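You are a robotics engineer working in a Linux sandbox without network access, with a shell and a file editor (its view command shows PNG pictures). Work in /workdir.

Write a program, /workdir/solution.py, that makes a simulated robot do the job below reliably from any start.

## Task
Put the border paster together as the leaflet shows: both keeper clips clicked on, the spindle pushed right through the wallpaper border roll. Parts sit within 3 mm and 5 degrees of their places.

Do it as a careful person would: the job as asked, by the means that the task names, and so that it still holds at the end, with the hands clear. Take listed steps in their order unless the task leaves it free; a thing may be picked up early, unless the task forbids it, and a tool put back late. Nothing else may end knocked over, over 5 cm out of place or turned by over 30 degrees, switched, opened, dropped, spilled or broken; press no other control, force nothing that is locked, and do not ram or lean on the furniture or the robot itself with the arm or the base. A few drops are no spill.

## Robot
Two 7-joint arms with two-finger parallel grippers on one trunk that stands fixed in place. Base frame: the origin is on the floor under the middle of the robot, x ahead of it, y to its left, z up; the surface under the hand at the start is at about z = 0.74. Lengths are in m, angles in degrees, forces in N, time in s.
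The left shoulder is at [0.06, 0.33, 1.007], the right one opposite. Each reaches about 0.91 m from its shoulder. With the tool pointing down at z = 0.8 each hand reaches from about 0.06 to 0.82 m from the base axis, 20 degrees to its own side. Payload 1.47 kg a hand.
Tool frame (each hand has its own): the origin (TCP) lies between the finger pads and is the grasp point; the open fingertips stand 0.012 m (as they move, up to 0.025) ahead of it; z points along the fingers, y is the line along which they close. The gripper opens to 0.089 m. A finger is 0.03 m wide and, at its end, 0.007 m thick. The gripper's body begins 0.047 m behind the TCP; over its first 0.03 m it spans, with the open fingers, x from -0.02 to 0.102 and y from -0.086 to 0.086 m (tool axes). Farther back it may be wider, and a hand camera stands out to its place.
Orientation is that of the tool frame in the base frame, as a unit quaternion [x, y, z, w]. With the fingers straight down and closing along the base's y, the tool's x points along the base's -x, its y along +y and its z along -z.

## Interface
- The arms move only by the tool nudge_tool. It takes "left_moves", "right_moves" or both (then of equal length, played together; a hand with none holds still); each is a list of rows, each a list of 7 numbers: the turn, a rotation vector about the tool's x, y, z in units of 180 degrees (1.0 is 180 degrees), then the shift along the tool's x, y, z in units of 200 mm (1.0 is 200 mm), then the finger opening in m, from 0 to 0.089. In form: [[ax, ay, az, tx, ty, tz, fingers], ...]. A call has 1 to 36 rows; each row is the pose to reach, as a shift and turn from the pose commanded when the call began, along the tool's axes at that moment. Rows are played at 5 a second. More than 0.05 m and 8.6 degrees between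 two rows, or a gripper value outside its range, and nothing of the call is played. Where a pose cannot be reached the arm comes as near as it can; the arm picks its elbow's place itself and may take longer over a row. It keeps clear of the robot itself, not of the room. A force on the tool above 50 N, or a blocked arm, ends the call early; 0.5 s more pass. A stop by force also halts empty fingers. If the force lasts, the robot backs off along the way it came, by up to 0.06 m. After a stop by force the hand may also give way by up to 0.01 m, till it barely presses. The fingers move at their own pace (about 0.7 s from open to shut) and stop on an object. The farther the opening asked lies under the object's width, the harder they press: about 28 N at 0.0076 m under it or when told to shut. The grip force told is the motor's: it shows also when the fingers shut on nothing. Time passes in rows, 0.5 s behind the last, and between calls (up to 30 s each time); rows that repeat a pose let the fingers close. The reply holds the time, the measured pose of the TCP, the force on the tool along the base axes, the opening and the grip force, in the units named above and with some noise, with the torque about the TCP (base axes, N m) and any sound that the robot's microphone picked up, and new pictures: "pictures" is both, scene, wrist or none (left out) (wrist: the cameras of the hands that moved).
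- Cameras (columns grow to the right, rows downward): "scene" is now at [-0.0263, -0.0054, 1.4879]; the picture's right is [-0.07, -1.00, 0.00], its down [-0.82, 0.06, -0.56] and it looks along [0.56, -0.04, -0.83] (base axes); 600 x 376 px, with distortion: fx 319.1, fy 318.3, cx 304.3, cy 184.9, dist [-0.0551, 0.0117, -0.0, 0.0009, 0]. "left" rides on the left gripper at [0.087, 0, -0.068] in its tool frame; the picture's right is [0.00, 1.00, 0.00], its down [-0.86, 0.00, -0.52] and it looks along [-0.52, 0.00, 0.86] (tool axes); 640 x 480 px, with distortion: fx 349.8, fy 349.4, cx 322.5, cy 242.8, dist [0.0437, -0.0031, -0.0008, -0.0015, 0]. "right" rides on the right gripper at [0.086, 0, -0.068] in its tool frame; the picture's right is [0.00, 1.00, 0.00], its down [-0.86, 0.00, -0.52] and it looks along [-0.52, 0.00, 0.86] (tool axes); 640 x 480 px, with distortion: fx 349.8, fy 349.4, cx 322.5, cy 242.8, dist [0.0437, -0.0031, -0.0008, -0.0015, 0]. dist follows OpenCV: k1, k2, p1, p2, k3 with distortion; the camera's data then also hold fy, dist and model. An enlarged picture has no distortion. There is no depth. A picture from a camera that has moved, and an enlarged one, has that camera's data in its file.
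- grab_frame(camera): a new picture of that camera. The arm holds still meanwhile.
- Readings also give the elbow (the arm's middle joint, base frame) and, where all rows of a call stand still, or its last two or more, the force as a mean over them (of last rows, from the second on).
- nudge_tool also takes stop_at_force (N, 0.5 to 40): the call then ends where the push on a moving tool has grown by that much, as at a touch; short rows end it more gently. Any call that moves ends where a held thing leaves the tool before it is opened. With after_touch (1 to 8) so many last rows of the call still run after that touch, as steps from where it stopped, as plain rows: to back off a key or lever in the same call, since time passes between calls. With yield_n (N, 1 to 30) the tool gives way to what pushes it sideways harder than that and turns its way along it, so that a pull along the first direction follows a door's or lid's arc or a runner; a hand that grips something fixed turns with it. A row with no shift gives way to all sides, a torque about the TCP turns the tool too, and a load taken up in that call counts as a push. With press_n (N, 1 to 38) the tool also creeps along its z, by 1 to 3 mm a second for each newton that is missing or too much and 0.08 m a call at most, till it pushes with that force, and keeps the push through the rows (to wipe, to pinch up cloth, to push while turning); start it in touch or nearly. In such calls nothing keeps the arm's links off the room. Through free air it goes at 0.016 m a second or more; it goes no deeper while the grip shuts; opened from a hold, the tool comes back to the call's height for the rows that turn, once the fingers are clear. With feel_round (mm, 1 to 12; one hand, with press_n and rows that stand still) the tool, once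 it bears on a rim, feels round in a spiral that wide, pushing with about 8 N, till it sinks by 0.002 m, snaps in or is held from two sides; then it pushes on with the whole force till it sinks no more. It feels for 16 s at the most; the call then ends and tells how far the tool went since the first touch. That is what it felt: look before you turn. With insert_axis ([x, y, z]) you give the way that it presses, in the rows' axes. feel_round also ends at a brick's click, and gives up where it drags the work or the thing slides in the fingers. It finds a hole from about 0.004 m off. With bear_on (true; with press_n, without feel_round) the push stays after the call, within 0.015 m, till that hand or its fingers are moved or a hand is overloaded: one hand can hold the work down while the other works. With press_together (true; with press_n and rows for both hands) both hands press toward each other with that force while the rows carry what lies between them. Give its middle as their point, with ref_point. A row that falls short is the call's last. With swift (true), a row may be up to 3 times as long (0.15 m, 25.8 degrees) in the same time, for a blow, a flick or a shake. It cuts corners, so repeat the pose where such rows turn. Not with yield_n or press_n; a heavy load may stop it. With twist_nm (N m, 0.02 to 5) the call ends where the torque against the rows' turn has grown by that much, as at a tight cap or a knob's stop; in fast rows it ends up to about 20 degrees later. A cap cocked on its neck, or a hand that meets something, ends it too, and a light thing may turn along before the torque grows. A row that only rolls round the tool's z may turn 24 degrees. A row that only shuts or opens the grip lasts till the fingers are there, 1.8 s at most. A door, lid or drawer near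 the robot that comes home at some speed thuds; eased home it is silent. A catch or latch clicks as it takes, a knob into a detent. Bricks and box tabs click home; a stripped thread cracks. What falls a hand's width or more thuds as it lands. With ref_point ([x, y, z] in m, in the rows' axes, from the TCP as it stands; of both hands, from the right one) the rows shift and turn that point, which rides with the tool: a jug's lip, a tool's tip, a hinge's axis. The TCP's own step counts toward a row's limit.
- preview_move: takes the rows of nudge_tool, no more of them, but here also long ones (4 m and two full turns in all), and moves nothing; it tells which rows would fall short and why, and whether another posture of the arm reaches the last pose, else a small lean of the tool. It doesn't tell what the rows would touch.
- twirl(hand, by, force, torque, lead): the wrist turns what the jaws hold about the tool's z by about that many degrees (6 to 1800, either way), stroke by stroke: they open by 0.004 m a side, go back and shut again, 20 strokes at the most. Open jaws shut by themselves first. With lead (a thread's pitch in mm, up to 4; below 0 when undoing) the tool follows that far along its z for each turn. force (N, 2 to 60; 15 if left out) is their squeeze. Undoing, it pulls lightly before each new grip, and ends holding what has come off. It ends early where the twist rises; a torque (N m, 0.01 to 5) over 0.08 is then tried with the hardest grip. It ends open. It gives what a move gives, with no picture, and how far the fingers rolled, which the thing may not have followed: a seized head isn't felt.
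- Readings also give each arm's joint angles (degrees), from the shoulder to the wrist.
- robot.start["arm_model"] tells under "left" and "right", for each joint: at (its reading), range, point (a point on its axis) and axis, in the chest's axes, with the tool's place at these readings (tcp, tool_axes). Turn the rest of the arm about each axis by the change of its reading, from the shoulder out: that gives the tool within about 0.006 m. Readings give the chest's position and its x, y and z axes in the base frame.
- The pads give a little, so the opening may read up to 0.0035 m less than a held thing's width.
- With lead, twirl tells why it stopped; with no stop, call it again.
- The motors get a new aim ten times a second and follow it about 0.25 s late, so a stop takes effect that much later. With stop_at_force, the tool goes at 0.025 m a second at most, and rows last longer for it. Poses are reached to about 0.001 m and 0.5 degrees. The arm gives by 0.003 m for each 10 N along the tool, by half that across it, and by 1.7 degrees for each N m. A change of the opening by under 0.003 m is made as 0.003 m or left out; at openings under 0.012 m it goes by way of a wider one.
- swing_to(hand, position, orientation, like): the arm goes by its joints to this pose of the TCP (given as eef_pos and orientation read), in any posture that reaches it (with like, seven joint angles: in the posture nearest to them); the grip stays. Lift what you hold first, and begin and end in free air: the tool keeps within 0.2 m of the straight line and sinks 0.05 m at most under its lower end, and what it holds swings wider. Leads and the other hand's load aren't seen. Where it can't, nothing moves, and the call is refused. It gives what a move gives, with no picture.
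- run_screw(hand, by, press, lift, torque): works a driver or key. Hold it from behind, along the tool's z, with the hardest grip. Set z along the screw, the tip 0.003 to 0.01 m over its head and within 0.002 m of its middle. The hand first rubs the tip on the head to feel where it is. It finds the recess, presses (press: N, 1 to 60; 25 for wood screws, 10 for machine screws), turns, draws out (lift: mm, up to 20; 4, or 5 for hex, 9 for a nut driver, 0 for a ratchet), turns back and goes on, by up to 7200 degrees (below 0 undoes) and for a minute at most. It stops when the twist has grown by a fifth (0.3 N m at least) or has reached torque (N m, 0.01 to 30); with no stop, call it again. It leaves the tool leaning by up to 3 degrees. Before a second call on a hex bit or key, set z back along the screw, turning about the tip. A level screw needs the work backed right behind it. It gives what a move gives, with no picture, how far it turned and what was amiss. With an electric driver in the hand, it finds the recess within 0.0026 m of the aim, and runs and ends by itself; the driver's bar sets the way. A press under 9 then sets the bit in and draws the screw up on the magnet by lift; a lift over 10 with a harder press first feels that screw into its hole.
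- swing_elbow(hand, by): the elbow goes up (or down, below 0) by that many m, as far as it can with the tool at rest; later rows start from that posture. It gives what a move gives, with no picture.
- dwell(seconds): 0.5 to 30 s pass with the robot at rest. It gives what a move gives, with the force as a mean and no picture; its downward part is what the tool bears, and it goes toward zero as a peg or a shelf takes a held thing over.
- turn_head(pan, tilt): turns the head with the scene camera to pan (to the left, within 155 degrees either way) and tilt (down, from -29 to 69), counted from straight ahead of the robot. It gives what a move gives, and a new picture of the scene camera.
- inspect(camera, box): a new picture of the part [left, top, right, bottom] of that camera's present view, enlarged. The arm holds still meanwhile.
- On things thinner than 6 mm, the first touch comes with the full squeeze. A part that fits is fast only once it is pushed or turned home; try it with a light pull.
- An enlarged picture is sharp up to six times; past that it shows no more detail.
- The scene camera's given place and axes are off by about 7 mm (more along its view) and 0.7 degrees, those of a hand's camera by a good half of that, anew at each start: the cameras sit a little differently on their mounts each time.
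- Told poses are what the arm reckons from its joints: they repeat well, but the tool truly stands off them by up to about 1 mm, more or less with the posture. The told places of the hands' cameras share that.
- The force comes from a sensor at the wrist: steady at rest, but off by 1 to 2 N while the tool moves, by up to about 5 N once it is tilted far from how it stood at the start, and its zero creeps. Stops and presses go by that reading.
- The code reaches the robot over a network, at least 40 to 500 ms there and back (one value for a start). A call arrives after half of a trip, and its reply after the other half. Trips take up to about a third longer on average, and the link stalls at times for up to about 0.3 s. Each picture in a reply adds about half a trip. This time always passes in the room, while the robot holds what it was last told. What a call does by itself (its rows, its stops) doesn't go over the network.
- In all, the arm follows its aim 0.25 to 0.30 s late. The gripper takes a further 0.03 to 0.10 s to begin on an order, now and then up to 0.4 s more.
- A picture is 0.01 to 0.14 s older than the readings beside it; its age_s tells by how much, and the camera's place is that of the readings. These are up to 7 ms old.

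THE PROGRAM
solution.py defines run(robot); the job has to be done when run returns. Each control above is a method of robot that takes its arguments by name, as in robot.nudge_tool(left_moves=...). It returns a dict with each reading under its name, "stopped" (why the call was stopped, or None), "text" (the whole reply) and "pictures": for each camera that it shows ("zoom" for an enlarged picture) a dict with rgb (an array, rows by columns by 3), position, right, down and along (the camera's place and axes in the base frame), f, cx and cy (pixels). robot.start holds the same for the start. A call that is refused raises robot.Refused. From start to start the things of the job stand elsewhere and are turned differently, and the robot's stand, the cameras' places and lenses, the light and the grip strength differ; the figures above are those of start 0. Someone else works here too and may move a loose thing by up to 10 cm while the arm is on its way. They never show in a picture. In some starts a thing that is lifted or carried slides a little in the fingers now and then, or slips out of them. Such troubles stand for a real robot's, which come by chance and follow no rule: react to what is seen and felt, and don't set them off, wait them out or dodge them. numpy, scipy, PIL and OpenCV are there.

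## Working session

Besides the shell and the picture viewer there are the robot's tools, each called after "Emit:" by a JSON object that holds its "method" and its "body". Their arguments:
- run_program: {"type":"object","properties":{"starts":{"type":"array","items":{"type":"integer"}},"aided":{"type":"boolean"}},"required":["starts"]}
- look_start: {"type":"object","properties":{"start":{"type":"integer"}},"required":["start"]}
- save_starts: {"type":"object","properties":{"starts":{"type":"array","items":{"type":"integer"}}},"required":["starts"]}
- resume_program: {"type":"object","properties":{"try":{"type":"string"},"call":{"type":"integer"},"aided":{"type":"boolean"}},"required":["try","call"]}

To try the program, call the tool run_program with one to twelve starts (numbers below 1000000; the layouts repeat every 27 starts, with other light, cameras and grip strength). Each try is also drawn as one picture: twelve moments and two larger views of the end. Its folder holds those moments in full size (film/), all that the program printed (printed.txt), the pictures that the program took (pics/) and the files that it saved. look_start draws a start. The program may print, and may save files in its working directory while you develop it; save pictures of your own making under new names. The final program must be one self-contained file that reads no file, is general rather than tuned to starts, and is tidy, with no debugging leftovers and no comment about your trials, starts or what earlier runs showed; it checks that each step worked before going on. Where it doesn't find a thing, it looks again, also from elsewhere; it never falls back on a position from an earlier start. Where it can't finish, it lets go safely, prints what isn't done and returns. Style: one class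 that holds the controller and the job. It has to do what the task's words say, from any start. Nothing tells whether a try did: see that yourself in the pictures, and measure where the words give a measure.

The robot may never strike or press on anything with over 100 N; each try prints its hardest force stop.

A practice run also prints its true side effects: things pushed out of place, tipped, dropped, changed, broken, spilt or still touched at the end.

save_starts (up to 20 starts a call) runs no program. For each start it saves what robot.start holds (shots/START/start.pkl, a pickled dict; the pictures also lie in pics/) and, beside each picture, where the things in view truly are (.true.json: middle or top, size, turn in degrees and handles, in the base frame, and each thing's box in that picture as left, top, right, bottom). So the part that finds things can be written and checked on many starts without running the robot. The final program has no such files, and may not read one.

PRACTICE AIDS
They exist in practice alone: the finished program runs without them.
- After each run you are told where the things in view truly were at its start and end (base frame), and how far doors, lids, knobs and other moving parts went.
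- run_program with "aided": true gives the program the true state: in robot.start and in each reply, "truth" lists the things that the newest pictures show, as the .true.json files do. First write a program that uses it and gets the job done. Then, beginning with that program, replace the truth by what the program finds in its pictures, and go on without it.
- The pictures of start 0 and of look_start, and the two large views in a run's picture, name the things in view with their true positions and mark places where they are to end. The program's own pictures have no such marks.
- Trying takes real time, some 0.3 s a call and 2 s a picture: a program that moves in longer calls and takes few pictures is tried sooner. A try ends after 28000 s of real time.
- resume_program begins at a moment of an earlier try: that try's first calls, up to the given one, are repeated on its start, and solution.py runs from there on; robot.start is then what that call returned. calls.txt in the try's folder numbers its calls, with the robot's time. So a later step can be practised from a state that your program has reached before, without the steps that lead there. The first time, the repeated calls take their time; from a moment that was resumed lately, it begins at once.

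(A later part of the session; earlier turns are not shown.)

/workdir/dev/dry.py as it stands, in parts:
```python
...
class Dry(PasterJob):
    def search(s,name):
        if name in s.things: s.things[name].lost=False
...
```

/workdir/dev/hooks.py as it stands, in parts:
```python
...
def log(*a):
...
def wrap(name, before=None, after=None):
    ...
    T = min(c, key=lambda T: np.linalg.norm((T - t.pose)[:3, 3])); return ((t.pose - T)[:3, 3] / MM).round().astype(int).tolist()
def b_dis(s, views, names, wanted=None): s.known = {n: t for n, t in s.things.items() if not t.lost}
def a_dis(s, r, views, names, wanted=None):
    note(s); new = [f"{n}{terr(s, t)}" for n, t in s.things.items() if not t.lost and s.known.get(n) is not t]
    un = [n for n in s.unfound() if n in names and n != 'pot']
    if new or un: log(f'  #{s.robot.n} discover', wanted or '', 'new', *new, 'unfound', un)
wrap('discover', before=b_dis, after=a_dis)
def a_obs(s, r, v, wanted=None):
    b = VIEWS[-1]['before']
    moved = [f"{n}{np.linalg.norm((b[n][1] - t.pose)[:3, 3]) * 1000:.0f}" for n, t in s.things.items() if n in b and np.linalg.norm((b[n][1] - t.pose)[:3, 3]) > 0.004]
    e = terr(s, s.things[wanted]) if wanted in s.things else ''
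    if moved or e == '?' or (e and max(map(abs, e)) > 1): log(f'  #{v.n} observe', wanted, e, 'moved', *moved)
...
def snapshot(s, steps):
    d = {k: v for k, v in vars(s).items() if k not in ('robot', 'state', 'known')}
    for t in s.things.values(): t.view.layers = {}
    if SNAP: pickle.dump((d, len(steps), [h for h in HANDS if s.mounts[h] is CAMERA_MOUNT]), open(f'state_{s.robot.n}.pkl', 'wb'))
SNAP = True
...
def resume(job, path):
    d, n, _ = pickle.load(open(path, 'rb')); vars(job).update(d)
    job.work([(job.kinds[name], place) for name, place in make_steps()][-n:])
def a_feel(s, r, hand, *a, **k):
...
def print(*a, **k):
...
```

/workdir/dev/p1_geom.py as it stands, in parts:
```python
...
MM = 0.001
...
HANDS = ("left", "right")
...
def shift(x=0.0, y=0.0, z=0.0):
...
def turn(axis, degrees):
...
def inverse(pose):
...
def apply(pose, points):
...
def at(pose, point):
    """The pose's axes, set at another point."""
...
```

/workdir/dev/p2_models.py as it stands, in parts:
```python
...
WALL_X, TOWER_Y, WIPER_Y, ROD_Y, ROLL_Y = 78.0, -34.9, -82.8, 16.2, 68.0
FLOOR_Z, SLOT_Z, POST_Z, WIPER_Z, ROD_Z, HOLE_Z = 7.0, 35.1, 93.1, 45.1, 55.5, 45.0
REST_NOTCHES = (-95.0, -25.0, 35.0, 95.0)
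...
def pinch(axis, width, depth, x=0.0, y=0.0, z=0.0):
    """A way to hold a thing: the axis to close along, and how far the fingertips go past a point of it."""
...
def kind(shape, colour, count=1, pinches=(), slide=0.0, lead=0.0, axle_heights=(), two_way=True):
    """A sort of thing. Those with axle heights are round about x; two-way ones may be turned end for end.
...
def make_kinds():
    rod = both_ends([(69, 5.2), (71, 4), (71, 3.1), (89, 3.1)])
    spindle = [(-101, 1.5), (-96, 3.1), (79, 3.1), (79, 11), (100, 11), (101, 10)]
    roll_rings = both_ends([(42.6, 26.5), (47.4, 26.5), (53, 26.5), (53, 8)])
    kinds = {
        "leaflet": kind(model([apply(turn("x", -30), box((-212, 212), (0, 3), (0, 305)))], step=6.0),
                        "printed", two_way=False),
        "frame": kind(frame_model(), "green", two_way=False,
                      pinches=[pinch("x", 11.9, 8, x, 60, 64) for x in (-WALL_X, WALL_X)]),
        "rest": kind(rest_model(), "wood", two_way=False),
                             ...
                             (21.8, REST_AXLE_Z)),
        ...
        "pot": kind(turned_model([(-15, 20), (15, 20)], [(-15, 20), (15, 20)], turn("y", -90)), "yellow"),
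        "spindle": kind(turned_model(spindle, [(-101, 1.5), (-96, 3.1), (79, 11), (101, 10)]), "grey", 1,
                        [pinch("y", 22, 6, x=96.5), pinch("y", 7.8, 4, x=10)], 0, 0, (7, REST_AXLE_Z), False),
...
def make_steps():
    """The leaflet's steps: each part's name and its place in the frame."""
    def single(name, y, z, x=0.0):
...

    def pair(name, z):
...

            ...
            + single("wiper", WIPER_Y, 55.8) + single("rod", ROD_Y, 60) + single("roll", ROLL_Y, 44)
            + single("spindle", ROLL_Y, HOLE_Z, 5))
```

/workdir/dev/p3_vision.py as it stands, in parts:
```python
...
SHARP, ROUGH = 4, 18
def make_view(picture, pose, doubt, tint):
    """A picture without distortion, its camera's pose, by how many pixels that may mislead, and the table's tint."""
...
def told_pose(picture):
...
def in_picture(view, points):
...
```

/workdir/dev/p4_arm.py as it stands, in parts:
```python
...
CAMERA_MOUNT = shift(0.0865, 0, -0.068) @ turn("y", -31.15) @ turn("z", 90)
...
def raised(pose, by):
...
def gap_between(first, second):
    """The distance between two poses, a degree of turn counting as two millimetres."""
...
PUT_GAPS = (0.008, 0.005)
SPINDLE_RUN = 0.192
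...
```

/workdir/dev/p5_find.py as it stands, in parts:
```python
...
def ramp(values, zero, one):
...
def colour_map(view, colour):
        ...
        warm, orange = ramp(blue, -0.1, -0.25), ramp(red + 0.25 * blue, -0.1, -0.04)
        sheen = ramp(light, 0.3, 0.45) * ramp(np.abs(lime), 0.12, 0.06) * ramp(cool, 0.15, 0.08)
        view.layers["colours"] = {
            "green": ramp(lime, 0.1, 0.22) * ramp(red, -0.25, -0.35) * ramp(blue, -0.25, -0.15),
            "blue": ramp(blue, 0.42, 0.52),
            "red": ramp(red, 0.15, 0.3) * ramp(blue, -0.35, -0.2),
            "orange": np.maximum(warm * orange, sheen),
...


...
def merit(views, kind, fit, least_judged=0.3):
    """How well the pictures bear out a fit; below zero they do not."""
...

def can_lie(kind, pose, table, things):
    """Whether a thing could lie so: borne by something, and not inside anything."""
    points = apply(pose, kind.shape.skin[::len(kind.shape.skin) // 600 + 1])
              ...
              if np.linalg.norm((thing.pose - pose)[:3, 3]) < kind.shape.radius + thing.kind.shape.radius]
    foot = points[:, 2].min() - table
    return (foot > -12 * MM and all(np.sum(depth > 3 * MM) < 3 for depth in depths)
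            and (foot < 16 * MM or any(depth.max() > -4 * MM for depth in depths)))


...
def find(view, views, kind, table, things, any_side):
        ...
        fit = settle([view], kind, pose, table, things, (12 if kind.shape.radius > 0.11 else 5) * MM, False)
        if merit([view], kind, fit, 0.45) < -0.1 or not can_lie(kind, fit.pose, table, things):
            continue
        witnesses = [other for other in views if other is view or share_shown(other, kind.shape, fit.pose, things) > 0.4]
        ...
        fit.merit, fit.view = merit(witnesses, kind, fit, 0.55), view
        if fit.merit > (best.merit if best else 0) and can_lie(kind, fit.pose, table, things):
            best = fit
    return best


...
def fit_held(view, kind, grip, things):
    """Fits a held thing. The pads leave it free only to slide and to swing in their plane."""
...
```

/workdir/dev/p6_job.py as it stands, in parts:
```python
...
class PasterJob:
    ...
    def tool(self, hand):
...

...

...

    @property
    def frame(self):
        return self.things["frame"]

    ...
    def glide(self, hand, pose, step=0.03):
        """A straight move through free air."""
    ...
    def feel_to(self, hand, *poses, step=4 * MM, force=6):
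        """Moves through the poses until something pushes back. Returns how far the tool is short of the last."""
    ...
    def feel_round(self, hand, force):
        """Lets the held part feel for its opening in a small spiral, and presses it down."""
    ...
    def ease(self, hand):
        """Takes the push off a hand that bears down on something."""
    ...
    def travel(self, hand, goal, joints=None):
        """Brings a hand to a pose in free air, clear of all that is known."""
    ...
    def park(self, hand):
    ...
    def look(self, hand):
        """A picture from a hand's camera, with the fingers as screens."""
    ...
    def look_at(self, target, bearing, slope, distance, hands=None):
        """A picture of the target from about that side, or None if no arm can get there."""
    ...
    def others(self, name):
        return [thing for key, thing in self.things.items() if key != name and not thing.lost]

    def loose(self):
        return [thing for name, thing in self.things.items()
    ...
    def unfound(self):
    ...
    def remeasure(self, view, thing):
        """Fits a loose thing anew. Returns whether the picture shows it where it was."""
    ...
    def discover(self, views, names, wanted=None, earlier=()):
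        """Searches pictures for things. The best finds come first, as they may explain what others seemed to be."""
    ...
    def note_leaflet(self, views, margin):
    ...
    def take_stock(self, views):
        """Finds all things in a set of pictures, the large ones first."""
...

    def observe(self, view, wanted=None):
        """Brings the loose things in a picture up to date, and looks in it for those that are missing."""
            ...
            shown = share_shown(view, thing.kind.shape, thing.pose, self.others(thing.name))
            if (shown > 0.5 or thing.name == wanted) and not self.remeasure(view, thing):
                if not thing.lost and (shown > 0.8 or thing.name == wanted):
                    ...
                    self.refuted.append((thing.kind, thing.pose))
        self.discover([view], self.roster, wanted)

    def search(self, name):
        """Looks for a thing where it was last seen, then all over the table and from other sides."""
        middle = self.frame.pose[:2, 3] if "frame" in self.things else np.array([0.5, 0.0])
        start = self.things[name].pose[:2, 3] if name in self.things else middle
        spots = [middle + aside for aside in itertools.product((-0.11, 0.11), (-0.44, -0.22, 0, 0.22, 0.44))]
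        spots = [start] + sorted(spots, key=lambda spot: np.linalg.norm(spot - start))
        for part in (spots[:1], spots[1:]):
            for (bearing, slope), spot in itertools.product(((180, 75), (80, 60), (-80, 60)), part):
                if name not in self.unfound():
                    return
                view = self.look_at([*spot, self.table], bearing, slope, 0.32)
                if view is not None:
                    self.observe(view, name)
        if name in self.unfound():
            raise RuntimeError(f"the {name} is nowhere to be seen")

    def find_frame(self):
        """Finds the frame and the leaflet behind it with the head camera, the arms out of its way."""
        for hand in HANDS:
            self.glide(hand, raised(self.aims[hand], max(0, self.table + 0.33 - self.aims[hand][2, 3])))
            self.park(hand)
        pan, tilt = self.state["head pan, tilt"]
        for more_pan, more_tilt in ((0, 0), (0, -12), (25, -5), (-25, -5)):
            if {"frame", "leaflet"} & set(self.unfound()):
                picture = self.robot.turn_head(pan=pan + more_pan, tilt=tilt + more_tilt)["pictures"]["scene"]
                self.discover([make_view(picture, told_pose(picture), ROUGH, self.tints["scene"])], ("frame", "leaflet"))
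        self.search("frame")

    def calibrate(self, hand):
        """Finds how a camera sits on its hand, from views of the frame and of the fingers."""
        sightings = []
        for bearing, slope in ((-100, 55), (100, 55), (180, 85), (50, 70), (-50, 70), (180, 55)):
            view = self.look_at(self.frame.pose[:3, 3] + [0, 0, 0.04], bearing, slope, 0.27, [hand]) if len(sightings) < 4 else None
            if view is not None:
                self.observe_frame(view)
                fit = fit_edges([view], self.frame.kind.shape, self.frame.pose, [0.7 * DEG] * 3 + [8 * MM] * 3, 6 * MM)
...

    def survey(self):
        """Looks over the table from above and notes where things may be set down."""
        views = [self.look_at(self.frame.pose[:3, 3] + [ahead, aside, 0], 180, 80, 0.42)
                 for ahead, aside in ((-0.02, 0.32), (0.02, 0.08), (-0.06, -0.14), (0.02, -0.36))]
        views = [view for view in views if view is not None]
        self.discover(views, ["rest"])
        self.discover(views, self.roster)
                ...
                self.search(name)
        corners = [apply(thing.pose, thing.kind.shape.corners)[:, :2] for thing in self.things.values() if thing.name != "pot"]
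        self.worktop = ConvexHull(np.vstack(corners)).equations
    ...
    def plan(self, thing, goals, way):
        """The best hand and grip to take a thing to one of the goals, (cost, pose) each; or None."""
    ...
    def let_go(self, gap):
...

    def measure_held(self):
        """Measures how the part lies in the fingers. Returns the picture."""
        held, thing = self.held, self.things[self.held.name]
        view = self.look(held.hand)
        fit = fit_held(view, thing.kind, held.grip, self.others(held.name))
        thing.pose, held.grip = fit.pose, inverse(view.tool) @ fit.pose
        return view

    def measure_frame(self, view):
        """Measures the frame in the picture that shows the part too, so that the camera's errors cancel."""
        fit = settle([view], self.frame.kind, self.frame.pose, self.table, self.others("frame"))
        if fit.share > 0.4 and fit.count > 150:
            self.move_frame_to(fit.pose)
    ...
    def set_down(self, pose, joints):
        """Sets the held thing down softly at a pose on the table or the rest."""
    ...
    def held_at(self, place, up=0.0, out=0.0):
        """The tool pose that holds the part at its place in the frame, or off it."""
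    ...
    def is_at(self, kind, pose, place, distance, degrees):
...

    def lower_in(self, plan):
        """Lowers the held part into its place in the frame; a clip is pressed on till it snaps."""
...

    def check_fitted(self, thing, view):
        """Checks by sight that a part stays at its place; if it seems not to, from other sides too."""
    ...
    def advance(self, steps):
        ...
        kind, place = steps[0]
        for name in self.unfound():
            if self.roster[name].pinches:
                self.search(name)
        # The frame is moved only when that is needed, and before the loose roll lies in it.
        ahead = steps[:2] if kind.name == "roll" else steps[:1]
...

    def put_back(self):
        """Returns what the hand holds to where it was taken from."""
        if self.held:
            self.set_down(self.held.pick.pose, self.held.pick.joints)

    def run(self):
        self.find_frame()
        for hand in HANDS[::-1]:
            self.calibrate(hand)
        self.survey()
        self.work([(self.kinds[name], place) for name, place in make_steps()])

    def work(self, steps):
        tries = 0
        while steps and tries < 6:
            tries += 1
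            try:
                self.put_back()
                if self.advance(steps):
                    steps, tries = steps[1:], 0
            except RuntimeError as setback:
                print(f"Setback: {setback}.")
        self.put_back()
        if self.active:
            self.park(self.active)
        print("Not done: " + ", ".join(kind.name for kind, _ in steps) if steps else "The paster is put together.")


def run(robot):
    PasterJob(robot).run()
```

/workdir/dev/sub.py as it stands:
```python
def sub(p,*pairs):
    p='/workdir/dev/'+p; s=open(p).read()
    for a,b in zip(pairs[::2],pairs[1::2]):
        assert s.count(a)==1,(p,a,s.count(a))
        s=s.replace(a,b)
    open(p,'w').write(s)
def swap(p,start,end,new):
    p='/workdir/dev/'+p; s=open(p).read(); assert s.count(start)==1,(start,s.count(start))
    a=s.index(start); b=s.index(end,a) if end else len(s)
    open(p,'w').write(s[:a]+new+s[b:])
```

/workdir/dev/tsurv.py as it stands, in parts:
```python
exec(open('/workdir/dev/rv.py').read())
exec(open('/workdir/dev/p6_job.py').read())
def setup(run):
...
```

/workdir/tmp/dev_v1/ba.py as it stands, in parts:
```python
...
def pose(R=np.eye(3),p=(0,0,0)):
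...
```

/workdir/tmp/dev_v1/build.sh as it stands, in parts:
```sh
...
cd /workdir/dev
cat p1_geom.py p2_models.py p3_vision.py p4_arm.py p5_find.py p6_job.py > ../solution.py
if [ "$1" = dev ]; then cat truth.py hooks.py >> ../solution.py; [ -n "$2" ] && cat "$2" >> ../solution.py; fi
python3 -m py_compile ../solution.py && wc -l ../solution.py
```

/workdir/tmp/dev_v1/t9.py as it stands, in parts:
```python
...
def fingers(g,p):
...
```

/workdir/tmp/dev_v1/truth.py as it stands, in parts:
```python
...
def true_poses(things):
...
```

View /workdir/tmp/v.png

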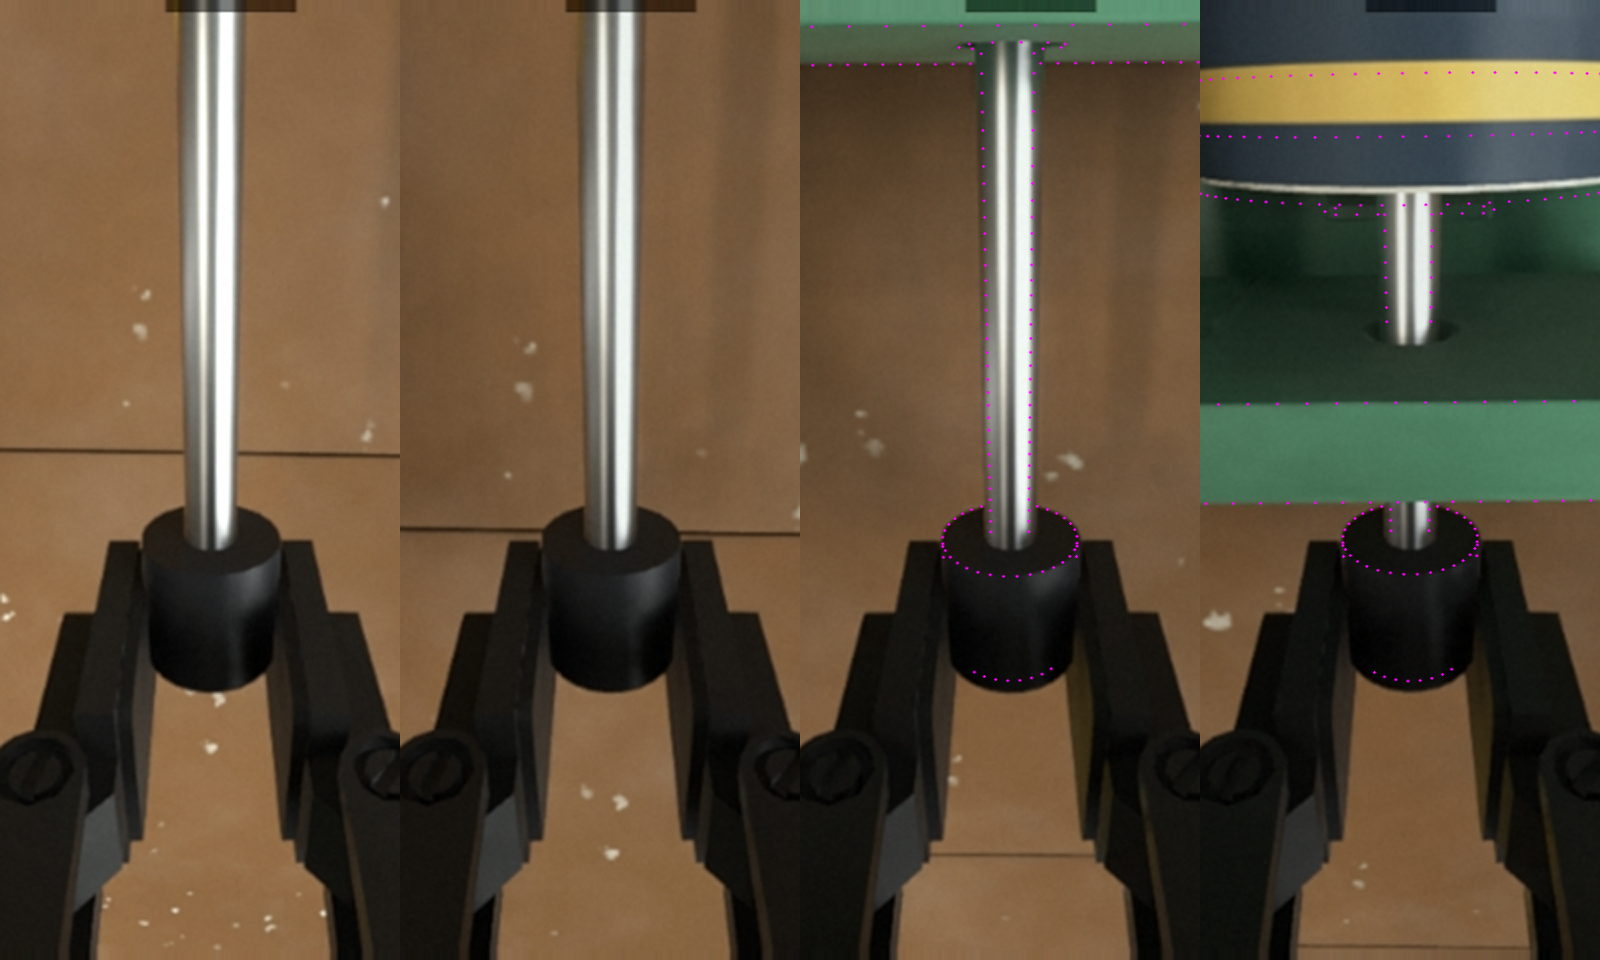

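```bash
cd /workdir && cat > tmp/e.py <<'E'
exec(open('dev/sub.py').read())
sub('p2_models.py','7.0, 35.1, 93.1, 45.1, 55.5, 45.0','7.0, 35.1, 93.1, 45.1, 55.5, 44.0',
'(79, 3.1), (79, 11), (100, 11), (101, 10)]','(78, 3.1), (78, 11), (101, 11)]',
'(79, 11), (101, 10)]), "grey"','(78, 11), (101, 11)]), "grey"',
'single("spindle", ROLL_Y, HOLE_Z, 5)','single("spindle", ROLL_Y, HOLE_Z, 5.8)')
sub('p5_find.py','''        sheen = ramp(light, 0.3, 0.45) * ramp(np.abs(lime), 0.12, 0.06) * ramp(cool, 0.15, 0.08)
''','''        sheen = ramp(light, 0.3, 0.45) * np.maximum(ramp(np.abs(lime), 0.12, 0.06) * ramp(cool, 0.15, 0.08),
                                                    ramp(tones[..., :2].sum(axis=2), 5.45, 5.52) * ramp(blue, 0.0, -0.08))
''','ramp(blue, -0.35, -0.2),','ramp(blue + 0.5 * red, -0.2, -0.05),',
'''def can_lie(kind, pose, table, things):
    """Whether a thing could lie so: borne by something, and not inside anything."""''','''def can_lie(view, kind, pose, table, things):
    """Whether a thing seen so could lie so: borne by something, and not inside anything."""''',
'''    foot = points[:, 2].min() - table
    return (foot > -12 * MM and all(np.sum(depth > 3 * MM) < 3 for depth in depths)
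            and (foot < 16 * MM or any(depth.max() > -4 * MM for depth in depths)))''','''    foot, slack = points[:, 2].min() - table, (3 + 0.7 * view.doubt) * MM
    return (foot > -slack and all(np.sum(depth > 3 * MM) < 3 for depth in depths)
            and (foot < slack or any(depth.max() > -4 * MM for depth in depths)))''',
'''        if merit([view], kind, fit, 0.45) < -0.1 or not can_lie(kind, fit.pose, table, things):
''','''        if merit([view], kind, fit, 0.45) < -0.1 or in_picture(view, apply(fit.pose, kind.shape.skin[::10])).mean() < 0.8:
''','and can_lie(kind, fit.pose, table, things):\n            best','and can_lie(view, kind, fit.pose, table, things):\n            best')

sub('p6_job.py','''    @property
    def frame(self):''','''    def force(self, hand):
        return np.array(self.state[hand + "_contact_force"])

    @property
    def frame(self):''',
'''        return [thing for key, thing in self.things.items() if key != name and not thing.lost]
''','''        return [thing for key, thing in self.things.items()
                if key != name and not thing.lost and (thing.place is None or not self.frame.lost)]
''',
'''            if (shown > 0.5 or thing.name == wanted) and not self.remeasure(view, thing):''',
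'''            if (shown > 0.5 or thing.name == wanted) and thing.name != "leaflet" and not self.remeasure(view, thing):''',
'''    def observe(self, view, wanted=None):''','''    def observe(self, view, wanted=None, earlier=()):''',
'''        self.discover([view], self.roster, wanted)
''','''        self.discover([view], self.roster, wanted, earlier)
''')
swap('p6_job.py','    def search(self','    def calibrate','''    def search(self, name):
        """Looks for a thing where it was last seen, then all over the table. Returns whether it is found."""
        middle = self.frame.pose[:2, 3] if "frame" in self.things else np.array([0.5, 0.0])
        spots = [middle + aside for aside in itertools.product((-0.14, 0.1), (-0.48, -0.24, 0, 0.2, 0.4))]
        looks = [(spot, *side) for side in ((180, 75), (80, 60), (-80, 60)) for spot in spots]
        if name in self.things:
            start = self.things[name].pose[:2, 3]
            near = sorted(spots, key=lambda spot: np.linalg.norm(spot - start))[:4]
            looks = ([(start, 180, 80), (start, 90, 60), (start, -90, 60), (start, 180, 55)]
                     + [(spot, 135, 70) for spot in near] + looks)
        views = []
        for spot, bearing, slope in looks:
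            view = name in self.unfound() and self.look_at([*spot, self.table], bearing, slope, 0.32)
            if view:
                self.observe(view, name, views[-4:])
                views.append(view)
        return name not in self.unfound()

    def find_frame(self):
        """Finds the frame and the leaflet behind it with the head camera, the arms out of its way."""
        for hand in HANDS:
            self.glide(hand, raised(self.aims[hand], max(0, self.table + 0.33 - self.aims[hand][2, 3])))
            self.park(hand)
        pan, tilt = self.state["head pan, tilt"]
        for more_pan, more_tilt in ((0, 0), (0, -12), (25, -5), (-25, -5)):
            if {"frame", "leaflet"} & set(self.unfound()):
                picture = self.robot.turn_head(pan=pan + more_pan, tilt=tilt + more_tilt)["pictures"]["scene"]
                view = make_view(picture, told_pose(picture), ROUGH, self.tints["scene"])
                self.discover([view], ["frame"])
                if "frame" in self.things:
                    self.note_leaflet([view], 0.02)
        if not self.search("frame"):
            raise RuntimeError("the frame is nowhere to be seen")

''')
swap('p6_job.py','    def survey(self','        corners = ','''    def survey(self):
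        """Looks over the table from above and notes where things may be set down."""
        spots = ((0.06, 0.32), (-0.16, 0.3), (-0.16, 0.04), (0.07, 0), (0.07, -0.26), (-0.16, -0.19), (-0.1, -0.42))
        views = [self.look_at(self.frame.pose[:3, 3] + [ahead, aside, 0], 180, 80, 0.38) for ahead, aside in spots]
        self.take_stock([view for view in views if view is not None])
''')
swap('p6_job.py','    def measure_held','    def measure_frame','''    def measure_held(self):
        """Measures how the part lies in the fingers. Returns the picture."""
        held, thing = self.held, self.things[self.held.name]
        view = self.look(held.hand)
        grip = inverse(view.tool) @ fit_held(view, thing.kind, held.grip, self.others(held.name)).pose
        # Little of the spindle shows, so the grip as it was taken holds unless it has plainly slid.
        knob = shift(*held.pinch.point)
        if held.name != "spindle" or gap_between(grip @ knob, held.grip @ knob) > 4.5 * MM:
            thing.pose, held.grip = view.tool @ grip, grip
        return view

''')
swap('p6_job.py','    def lower_in','    def check_fitted','''    def hover(self, plan, out=0.0):
        """Carries the part high over the frame and measures both there. Returns its height over its place."""
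        corners = apply(plan.place, self.things[plan.name].kind.shape.corners)
        high = max(self.things[plan.name].kind.lead + 0.012, 0.115 - corners[:, 2].min())
        self.travel(plan.hand, self.held_at(plan.place, high, out), plan.put.joints)
        self.measure_frame(self.measure_held())
        return high

    def lag(self, hand):
        """The level shift that makes up for how far the arm stands beside its aim."""
        return shift(*np.clip((self.aims[hand] - self.tool(hand))[:2, 3], -2 * MM, 2 * MM))

    def lower_in(self, plan):
        """Lowers the held part into its place in the frame; a clip is pressed on till it snaps."""
        hand, thing = plan.hand, self.things[plan.name]
        lead, is_clip, high = thing.kind.lead, thing.kind.name == "clip", self.hover(plan)
        if high > lead + 0.03:
            self.feel_to(hand, self.held_at(plan.place, high - 0.01), self.held_at(plan.place, lead + 0.012), step=5 * MM)
            self.measure_frame(self.measure_held())
        for attempt, (x, y) in enumerate(((0, 0), (0, 0), (0.7, 0), (-0.7, 0), (0, 1.2), (0, -1.2), (1.4, 0), (-1.4, 0))):
            place = shift(x * MM, y * MM) @ plan.place
            self.feel_to(hand, self.held_at(place, lead + 0.008), self.held_at(place, lead + 0.003), step=3 * MM)
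            way = [self.lag(hand) @ self.held_at(place, up) for up in (lead + 0.0025, -0.009 if is_clip else -0.0015)]
            self.feel_to(hand, *way, step=(1.5 if is_clip else 3) * MM, force=28 if is_clip else 6)
            is_fast = not is_clip or "snap" in self.state["text"]
            if attempt and (self.tool(hand) - self.held_at(place))[2, 3] > 5 * MM:
                self.feel_round(hand, 20 if is_clip else 8)
                is_fast |= "snap" in self.state["text"]
            if is_clip:
                self.ease(hand)
            self.measure_frame(self.measure_held())
            is_home = self.is_at(thing.kind, thing.pose, plan.place, 2.5 * MM, 4)
            if is_home and is_fast:
                return None
            if self.feel_to(hand, raised(self.aims[hand], 0.006), step=1 * MM, force=5) > 3 * MM and is_home:
                return self.ease(hand)
            self.feel_to(hand, self.held_at(plan.place, lead + 0.012), force=10)
            self.measure_frame(self.measure_held())
        raise RuntimeError(f"the {plan.name} does not go into its place")

    def push_through(self, plan):
        """Pushes the held spindle through both walls and the roll, giving way to what presses it from aside."""
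        hand, thing = plan.hand, self.things[plan.name]
        high = self.hover(plan, SPINDLE_RUN)
        self.feel_to(hand, self.held_at(plan.place, high - 0.01, SPINDLE_RUN), self.held_at(plan.place, 0, SPINDLE_RUN),
                     step=5 * MM)
        self.measure_frame(self.measure_held())
        knob, unloaded, out, give = shift(x=0.095), self.force(hand), SPINDLE_RUN, np.zeros(3)
        for pitch, yaw in ((0, 0), (0, 0), (0, 0), (1.3, 0), (-1.3, 0), (2.6, 0), (-2.6, 0), (0, 1), (0, -1)):
            place = shift(*plan.place[:3, 3]) @ knob @ turn("y", pitch) @ turn("z", yaw) @ inverse(knob) @ at(plan.place, 0)
            for goal in [goal for goal in (0.15, 0.1, 0.05, 0.03, 0.01, -0.0005) if goal < out - 0.001]:
                way = [self.held_at(shift(*give) @ place, 0, far) for far in (out, goal)]
                short, out = self.feel_to(hand, *way, step=3 * MM, force=7), goal
                give += (self.force(hand) - unloaded) @ self.frame.pose[:3, :3] * [0, 0.12 * MM, 0.25 * MM]
                if short > 4 * MM:
                    break
            self.measure_frame(self.measure_held())
            out = (inverse(self.frame.pose @ plan.place) @ thing.pose)[0, 3]
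            if out < 1.5 * MM:
                return
            out, give = min(out + 0.01, SPINDLE_RUN), give * [0, 0, 0.5]
            self.feel_to(hand, self.held_at(shift(*give) @ place, 0, out), force=10)
        self.feel_to(hand, self.held_at(plan.place, 0, SPINDLE_RUN), force=10)
        raise RuntimeError("the spindle does not go through")

''')
swap('p6_job.py','        for name in self.unfound():\n            if self.roster[name].pinches:','        # The frame is moved only','''        names = [name for name, sort in self.roster.items()
                 if sort is kind and (name not in self.things or self.things[name].place is None)]
        if not self.search("frame") or not any(self.search(name) for name in sorted(names, key=self.unfound().count)):
            raise RuntimeError(f"the {'frame' if self.frame.lost else kind.name} is nowhere to be seen")
''')
swap('p6_job.py','    def put_back','def run(robot)','''    def put_back(self):
        """Returns what the hand holds to where it was taken from. What sticks fast is let go where it is."""
        held = self.held
        if held and held.name != "frame" and self.feel_to(held.hand, raised(self.aims[held.hand], 0.03), force=8) < 5 * MM:
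            self.set_down(held.pick.pose, held.pick.joints)
        elif held:
            self.ease(held.hand)
            self.let_go(PUT_GAPS[-1])

    def attempt(self, action, *arguments):
        """Runs an action. Returns its result, or None after a setback."""
        try:
            return action(*arguments) or False
        except (RuntimeError, self.robot.Refused) as setback:
            print(f"Setback: {setback}.")
            return None

    def prepare(self):
        if "frame" not in self.things:
            self.find_frame()
        for hand in HANDS[::-1]:
            if self.mounts[hand] is CAMERA_MOUNT and self.search("frame"):
                self.calibrate(hand)
        self.survey()
        return True

    def work(self, steps):
        """Does the steps in their order. Returns those that are left."""
        tries = 0
        while steps and tries < 7:
            tries += 1
            if self.attempt(self.put_back) is not None and self.attempt(self.advance, steps):
                steps, tries = steps[1:], 0
        return steps

    def run(self):
        steps = [(self.kinds[name], place) for name, place in make_steps()]
        if any(self.attempt(self.prepare) for _ in range(3)):
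            steps = self.work(steps)
        self.finish(steps)

    def finish(self, steps):
        """Frees the hands and tells how things stand."""
        if self.attempt(self.put_back) is None and self.held:
            self.attempt(self.let_go, PUT_GAPS[0])
        if self.active:
            self.attempt(self.park, self.active)
        print("Not done: " + ", ".join(kind.name for kind, _ in steps) if steps else "The paster is put together.")


''')
sub('hooks.py','''def b_dis(s, views, names, wanted=None)''','''def b_dis(s, views, names, wanted=None, earlier=())''','def a_dis(s, r, views, names, wanted=None):','def a_dis(s, r, views, names, wanted=None, earlier=()):',
"n != 'pot']","n not in ('pot', 'leaflet')]",'def a_obs(s, r, v, wanted=None):','def a_obs(s, r, v, wanted=None, earlier=()):',
"    job.work([(job.kinds[name], place) for name, place in make_steps()][-n:])","    job.finish(job.work([(job.kinds[name], place) for name, place in make_steps()][-n:]))",
"    for t in s.things.values(): t.view.layers = {}\n","    for t in s.things.values(): t.view.layers = {}; t.view.free = None\n")
E
python3 tmp/e.py; cat >> dev/hooks.py <<'E'
def watch(s, v):
    tr = s.robot.truth
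    if not tr or v.doubt != SHARP: return
    for n, T, t in true_poses(tr):
        c = [x for x in s.things.values() if x.kind.name == n]
        if len(c) == s.kinds[n].count and n != 'leaflet' and not (s.held and s.things[s.held.name].kind.name == n):
            d = min(np.linalg.norm((x.pose - T)[:3, 3]) for x in c)
            key = (n, tuple((T[:3, 3] * 100).round()))
            if d > 0.012 and key not in SEEN: SEEN.add(key); log(f'  #{v.n} TRUTH', n, f'is {d * 1000:.0f} off, at', t['centre'], t['yaw'], t.get('tilt'))
SEEN = set()
wrap('look', after=lambda s, v, h: watch(s, v))
E
sed -i 's/def search(s,name):/def search(s,name):\n        if name in s.things: s.things[name].lost=False\n        return name in s.things\n    def _x(s,name):/' dev/dry.py; (timeout 250 python3 dev/dry.py 7 8 9 > tmp/a.txt 2>&1 &  timeout 250 python3 dev/dry.py 12 15 18 > tmp/b.txt 2>&1; wait); cat tmp/a.txt tmp/b.txt
```

```text
7 yaw-90  noleaflet ASIDE(spindle [-189, -27, 0]) spindle:r2.9 17s
8 yaw-90  noleaflet spindle:r2.6 16s
9 yaw89  noleaflet DRAG(roll [-18, -23] 30) spindle:r2.6 16s
12 yaw78  DRAG(roll [-29, -32] 45) spindle:r3.8 20s
15 yaw90  wiper:r4.1 ASIDE(spindle [-190, -1, 0]) DRAG(roll [-18, -23] 30) spindle:r3.2 20s
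18 yaw87  noleaflet ASIDE(spindle [-189, -10, 0]) DRAG(roll [27, -13] 30) spindle:r2.6 16s
```

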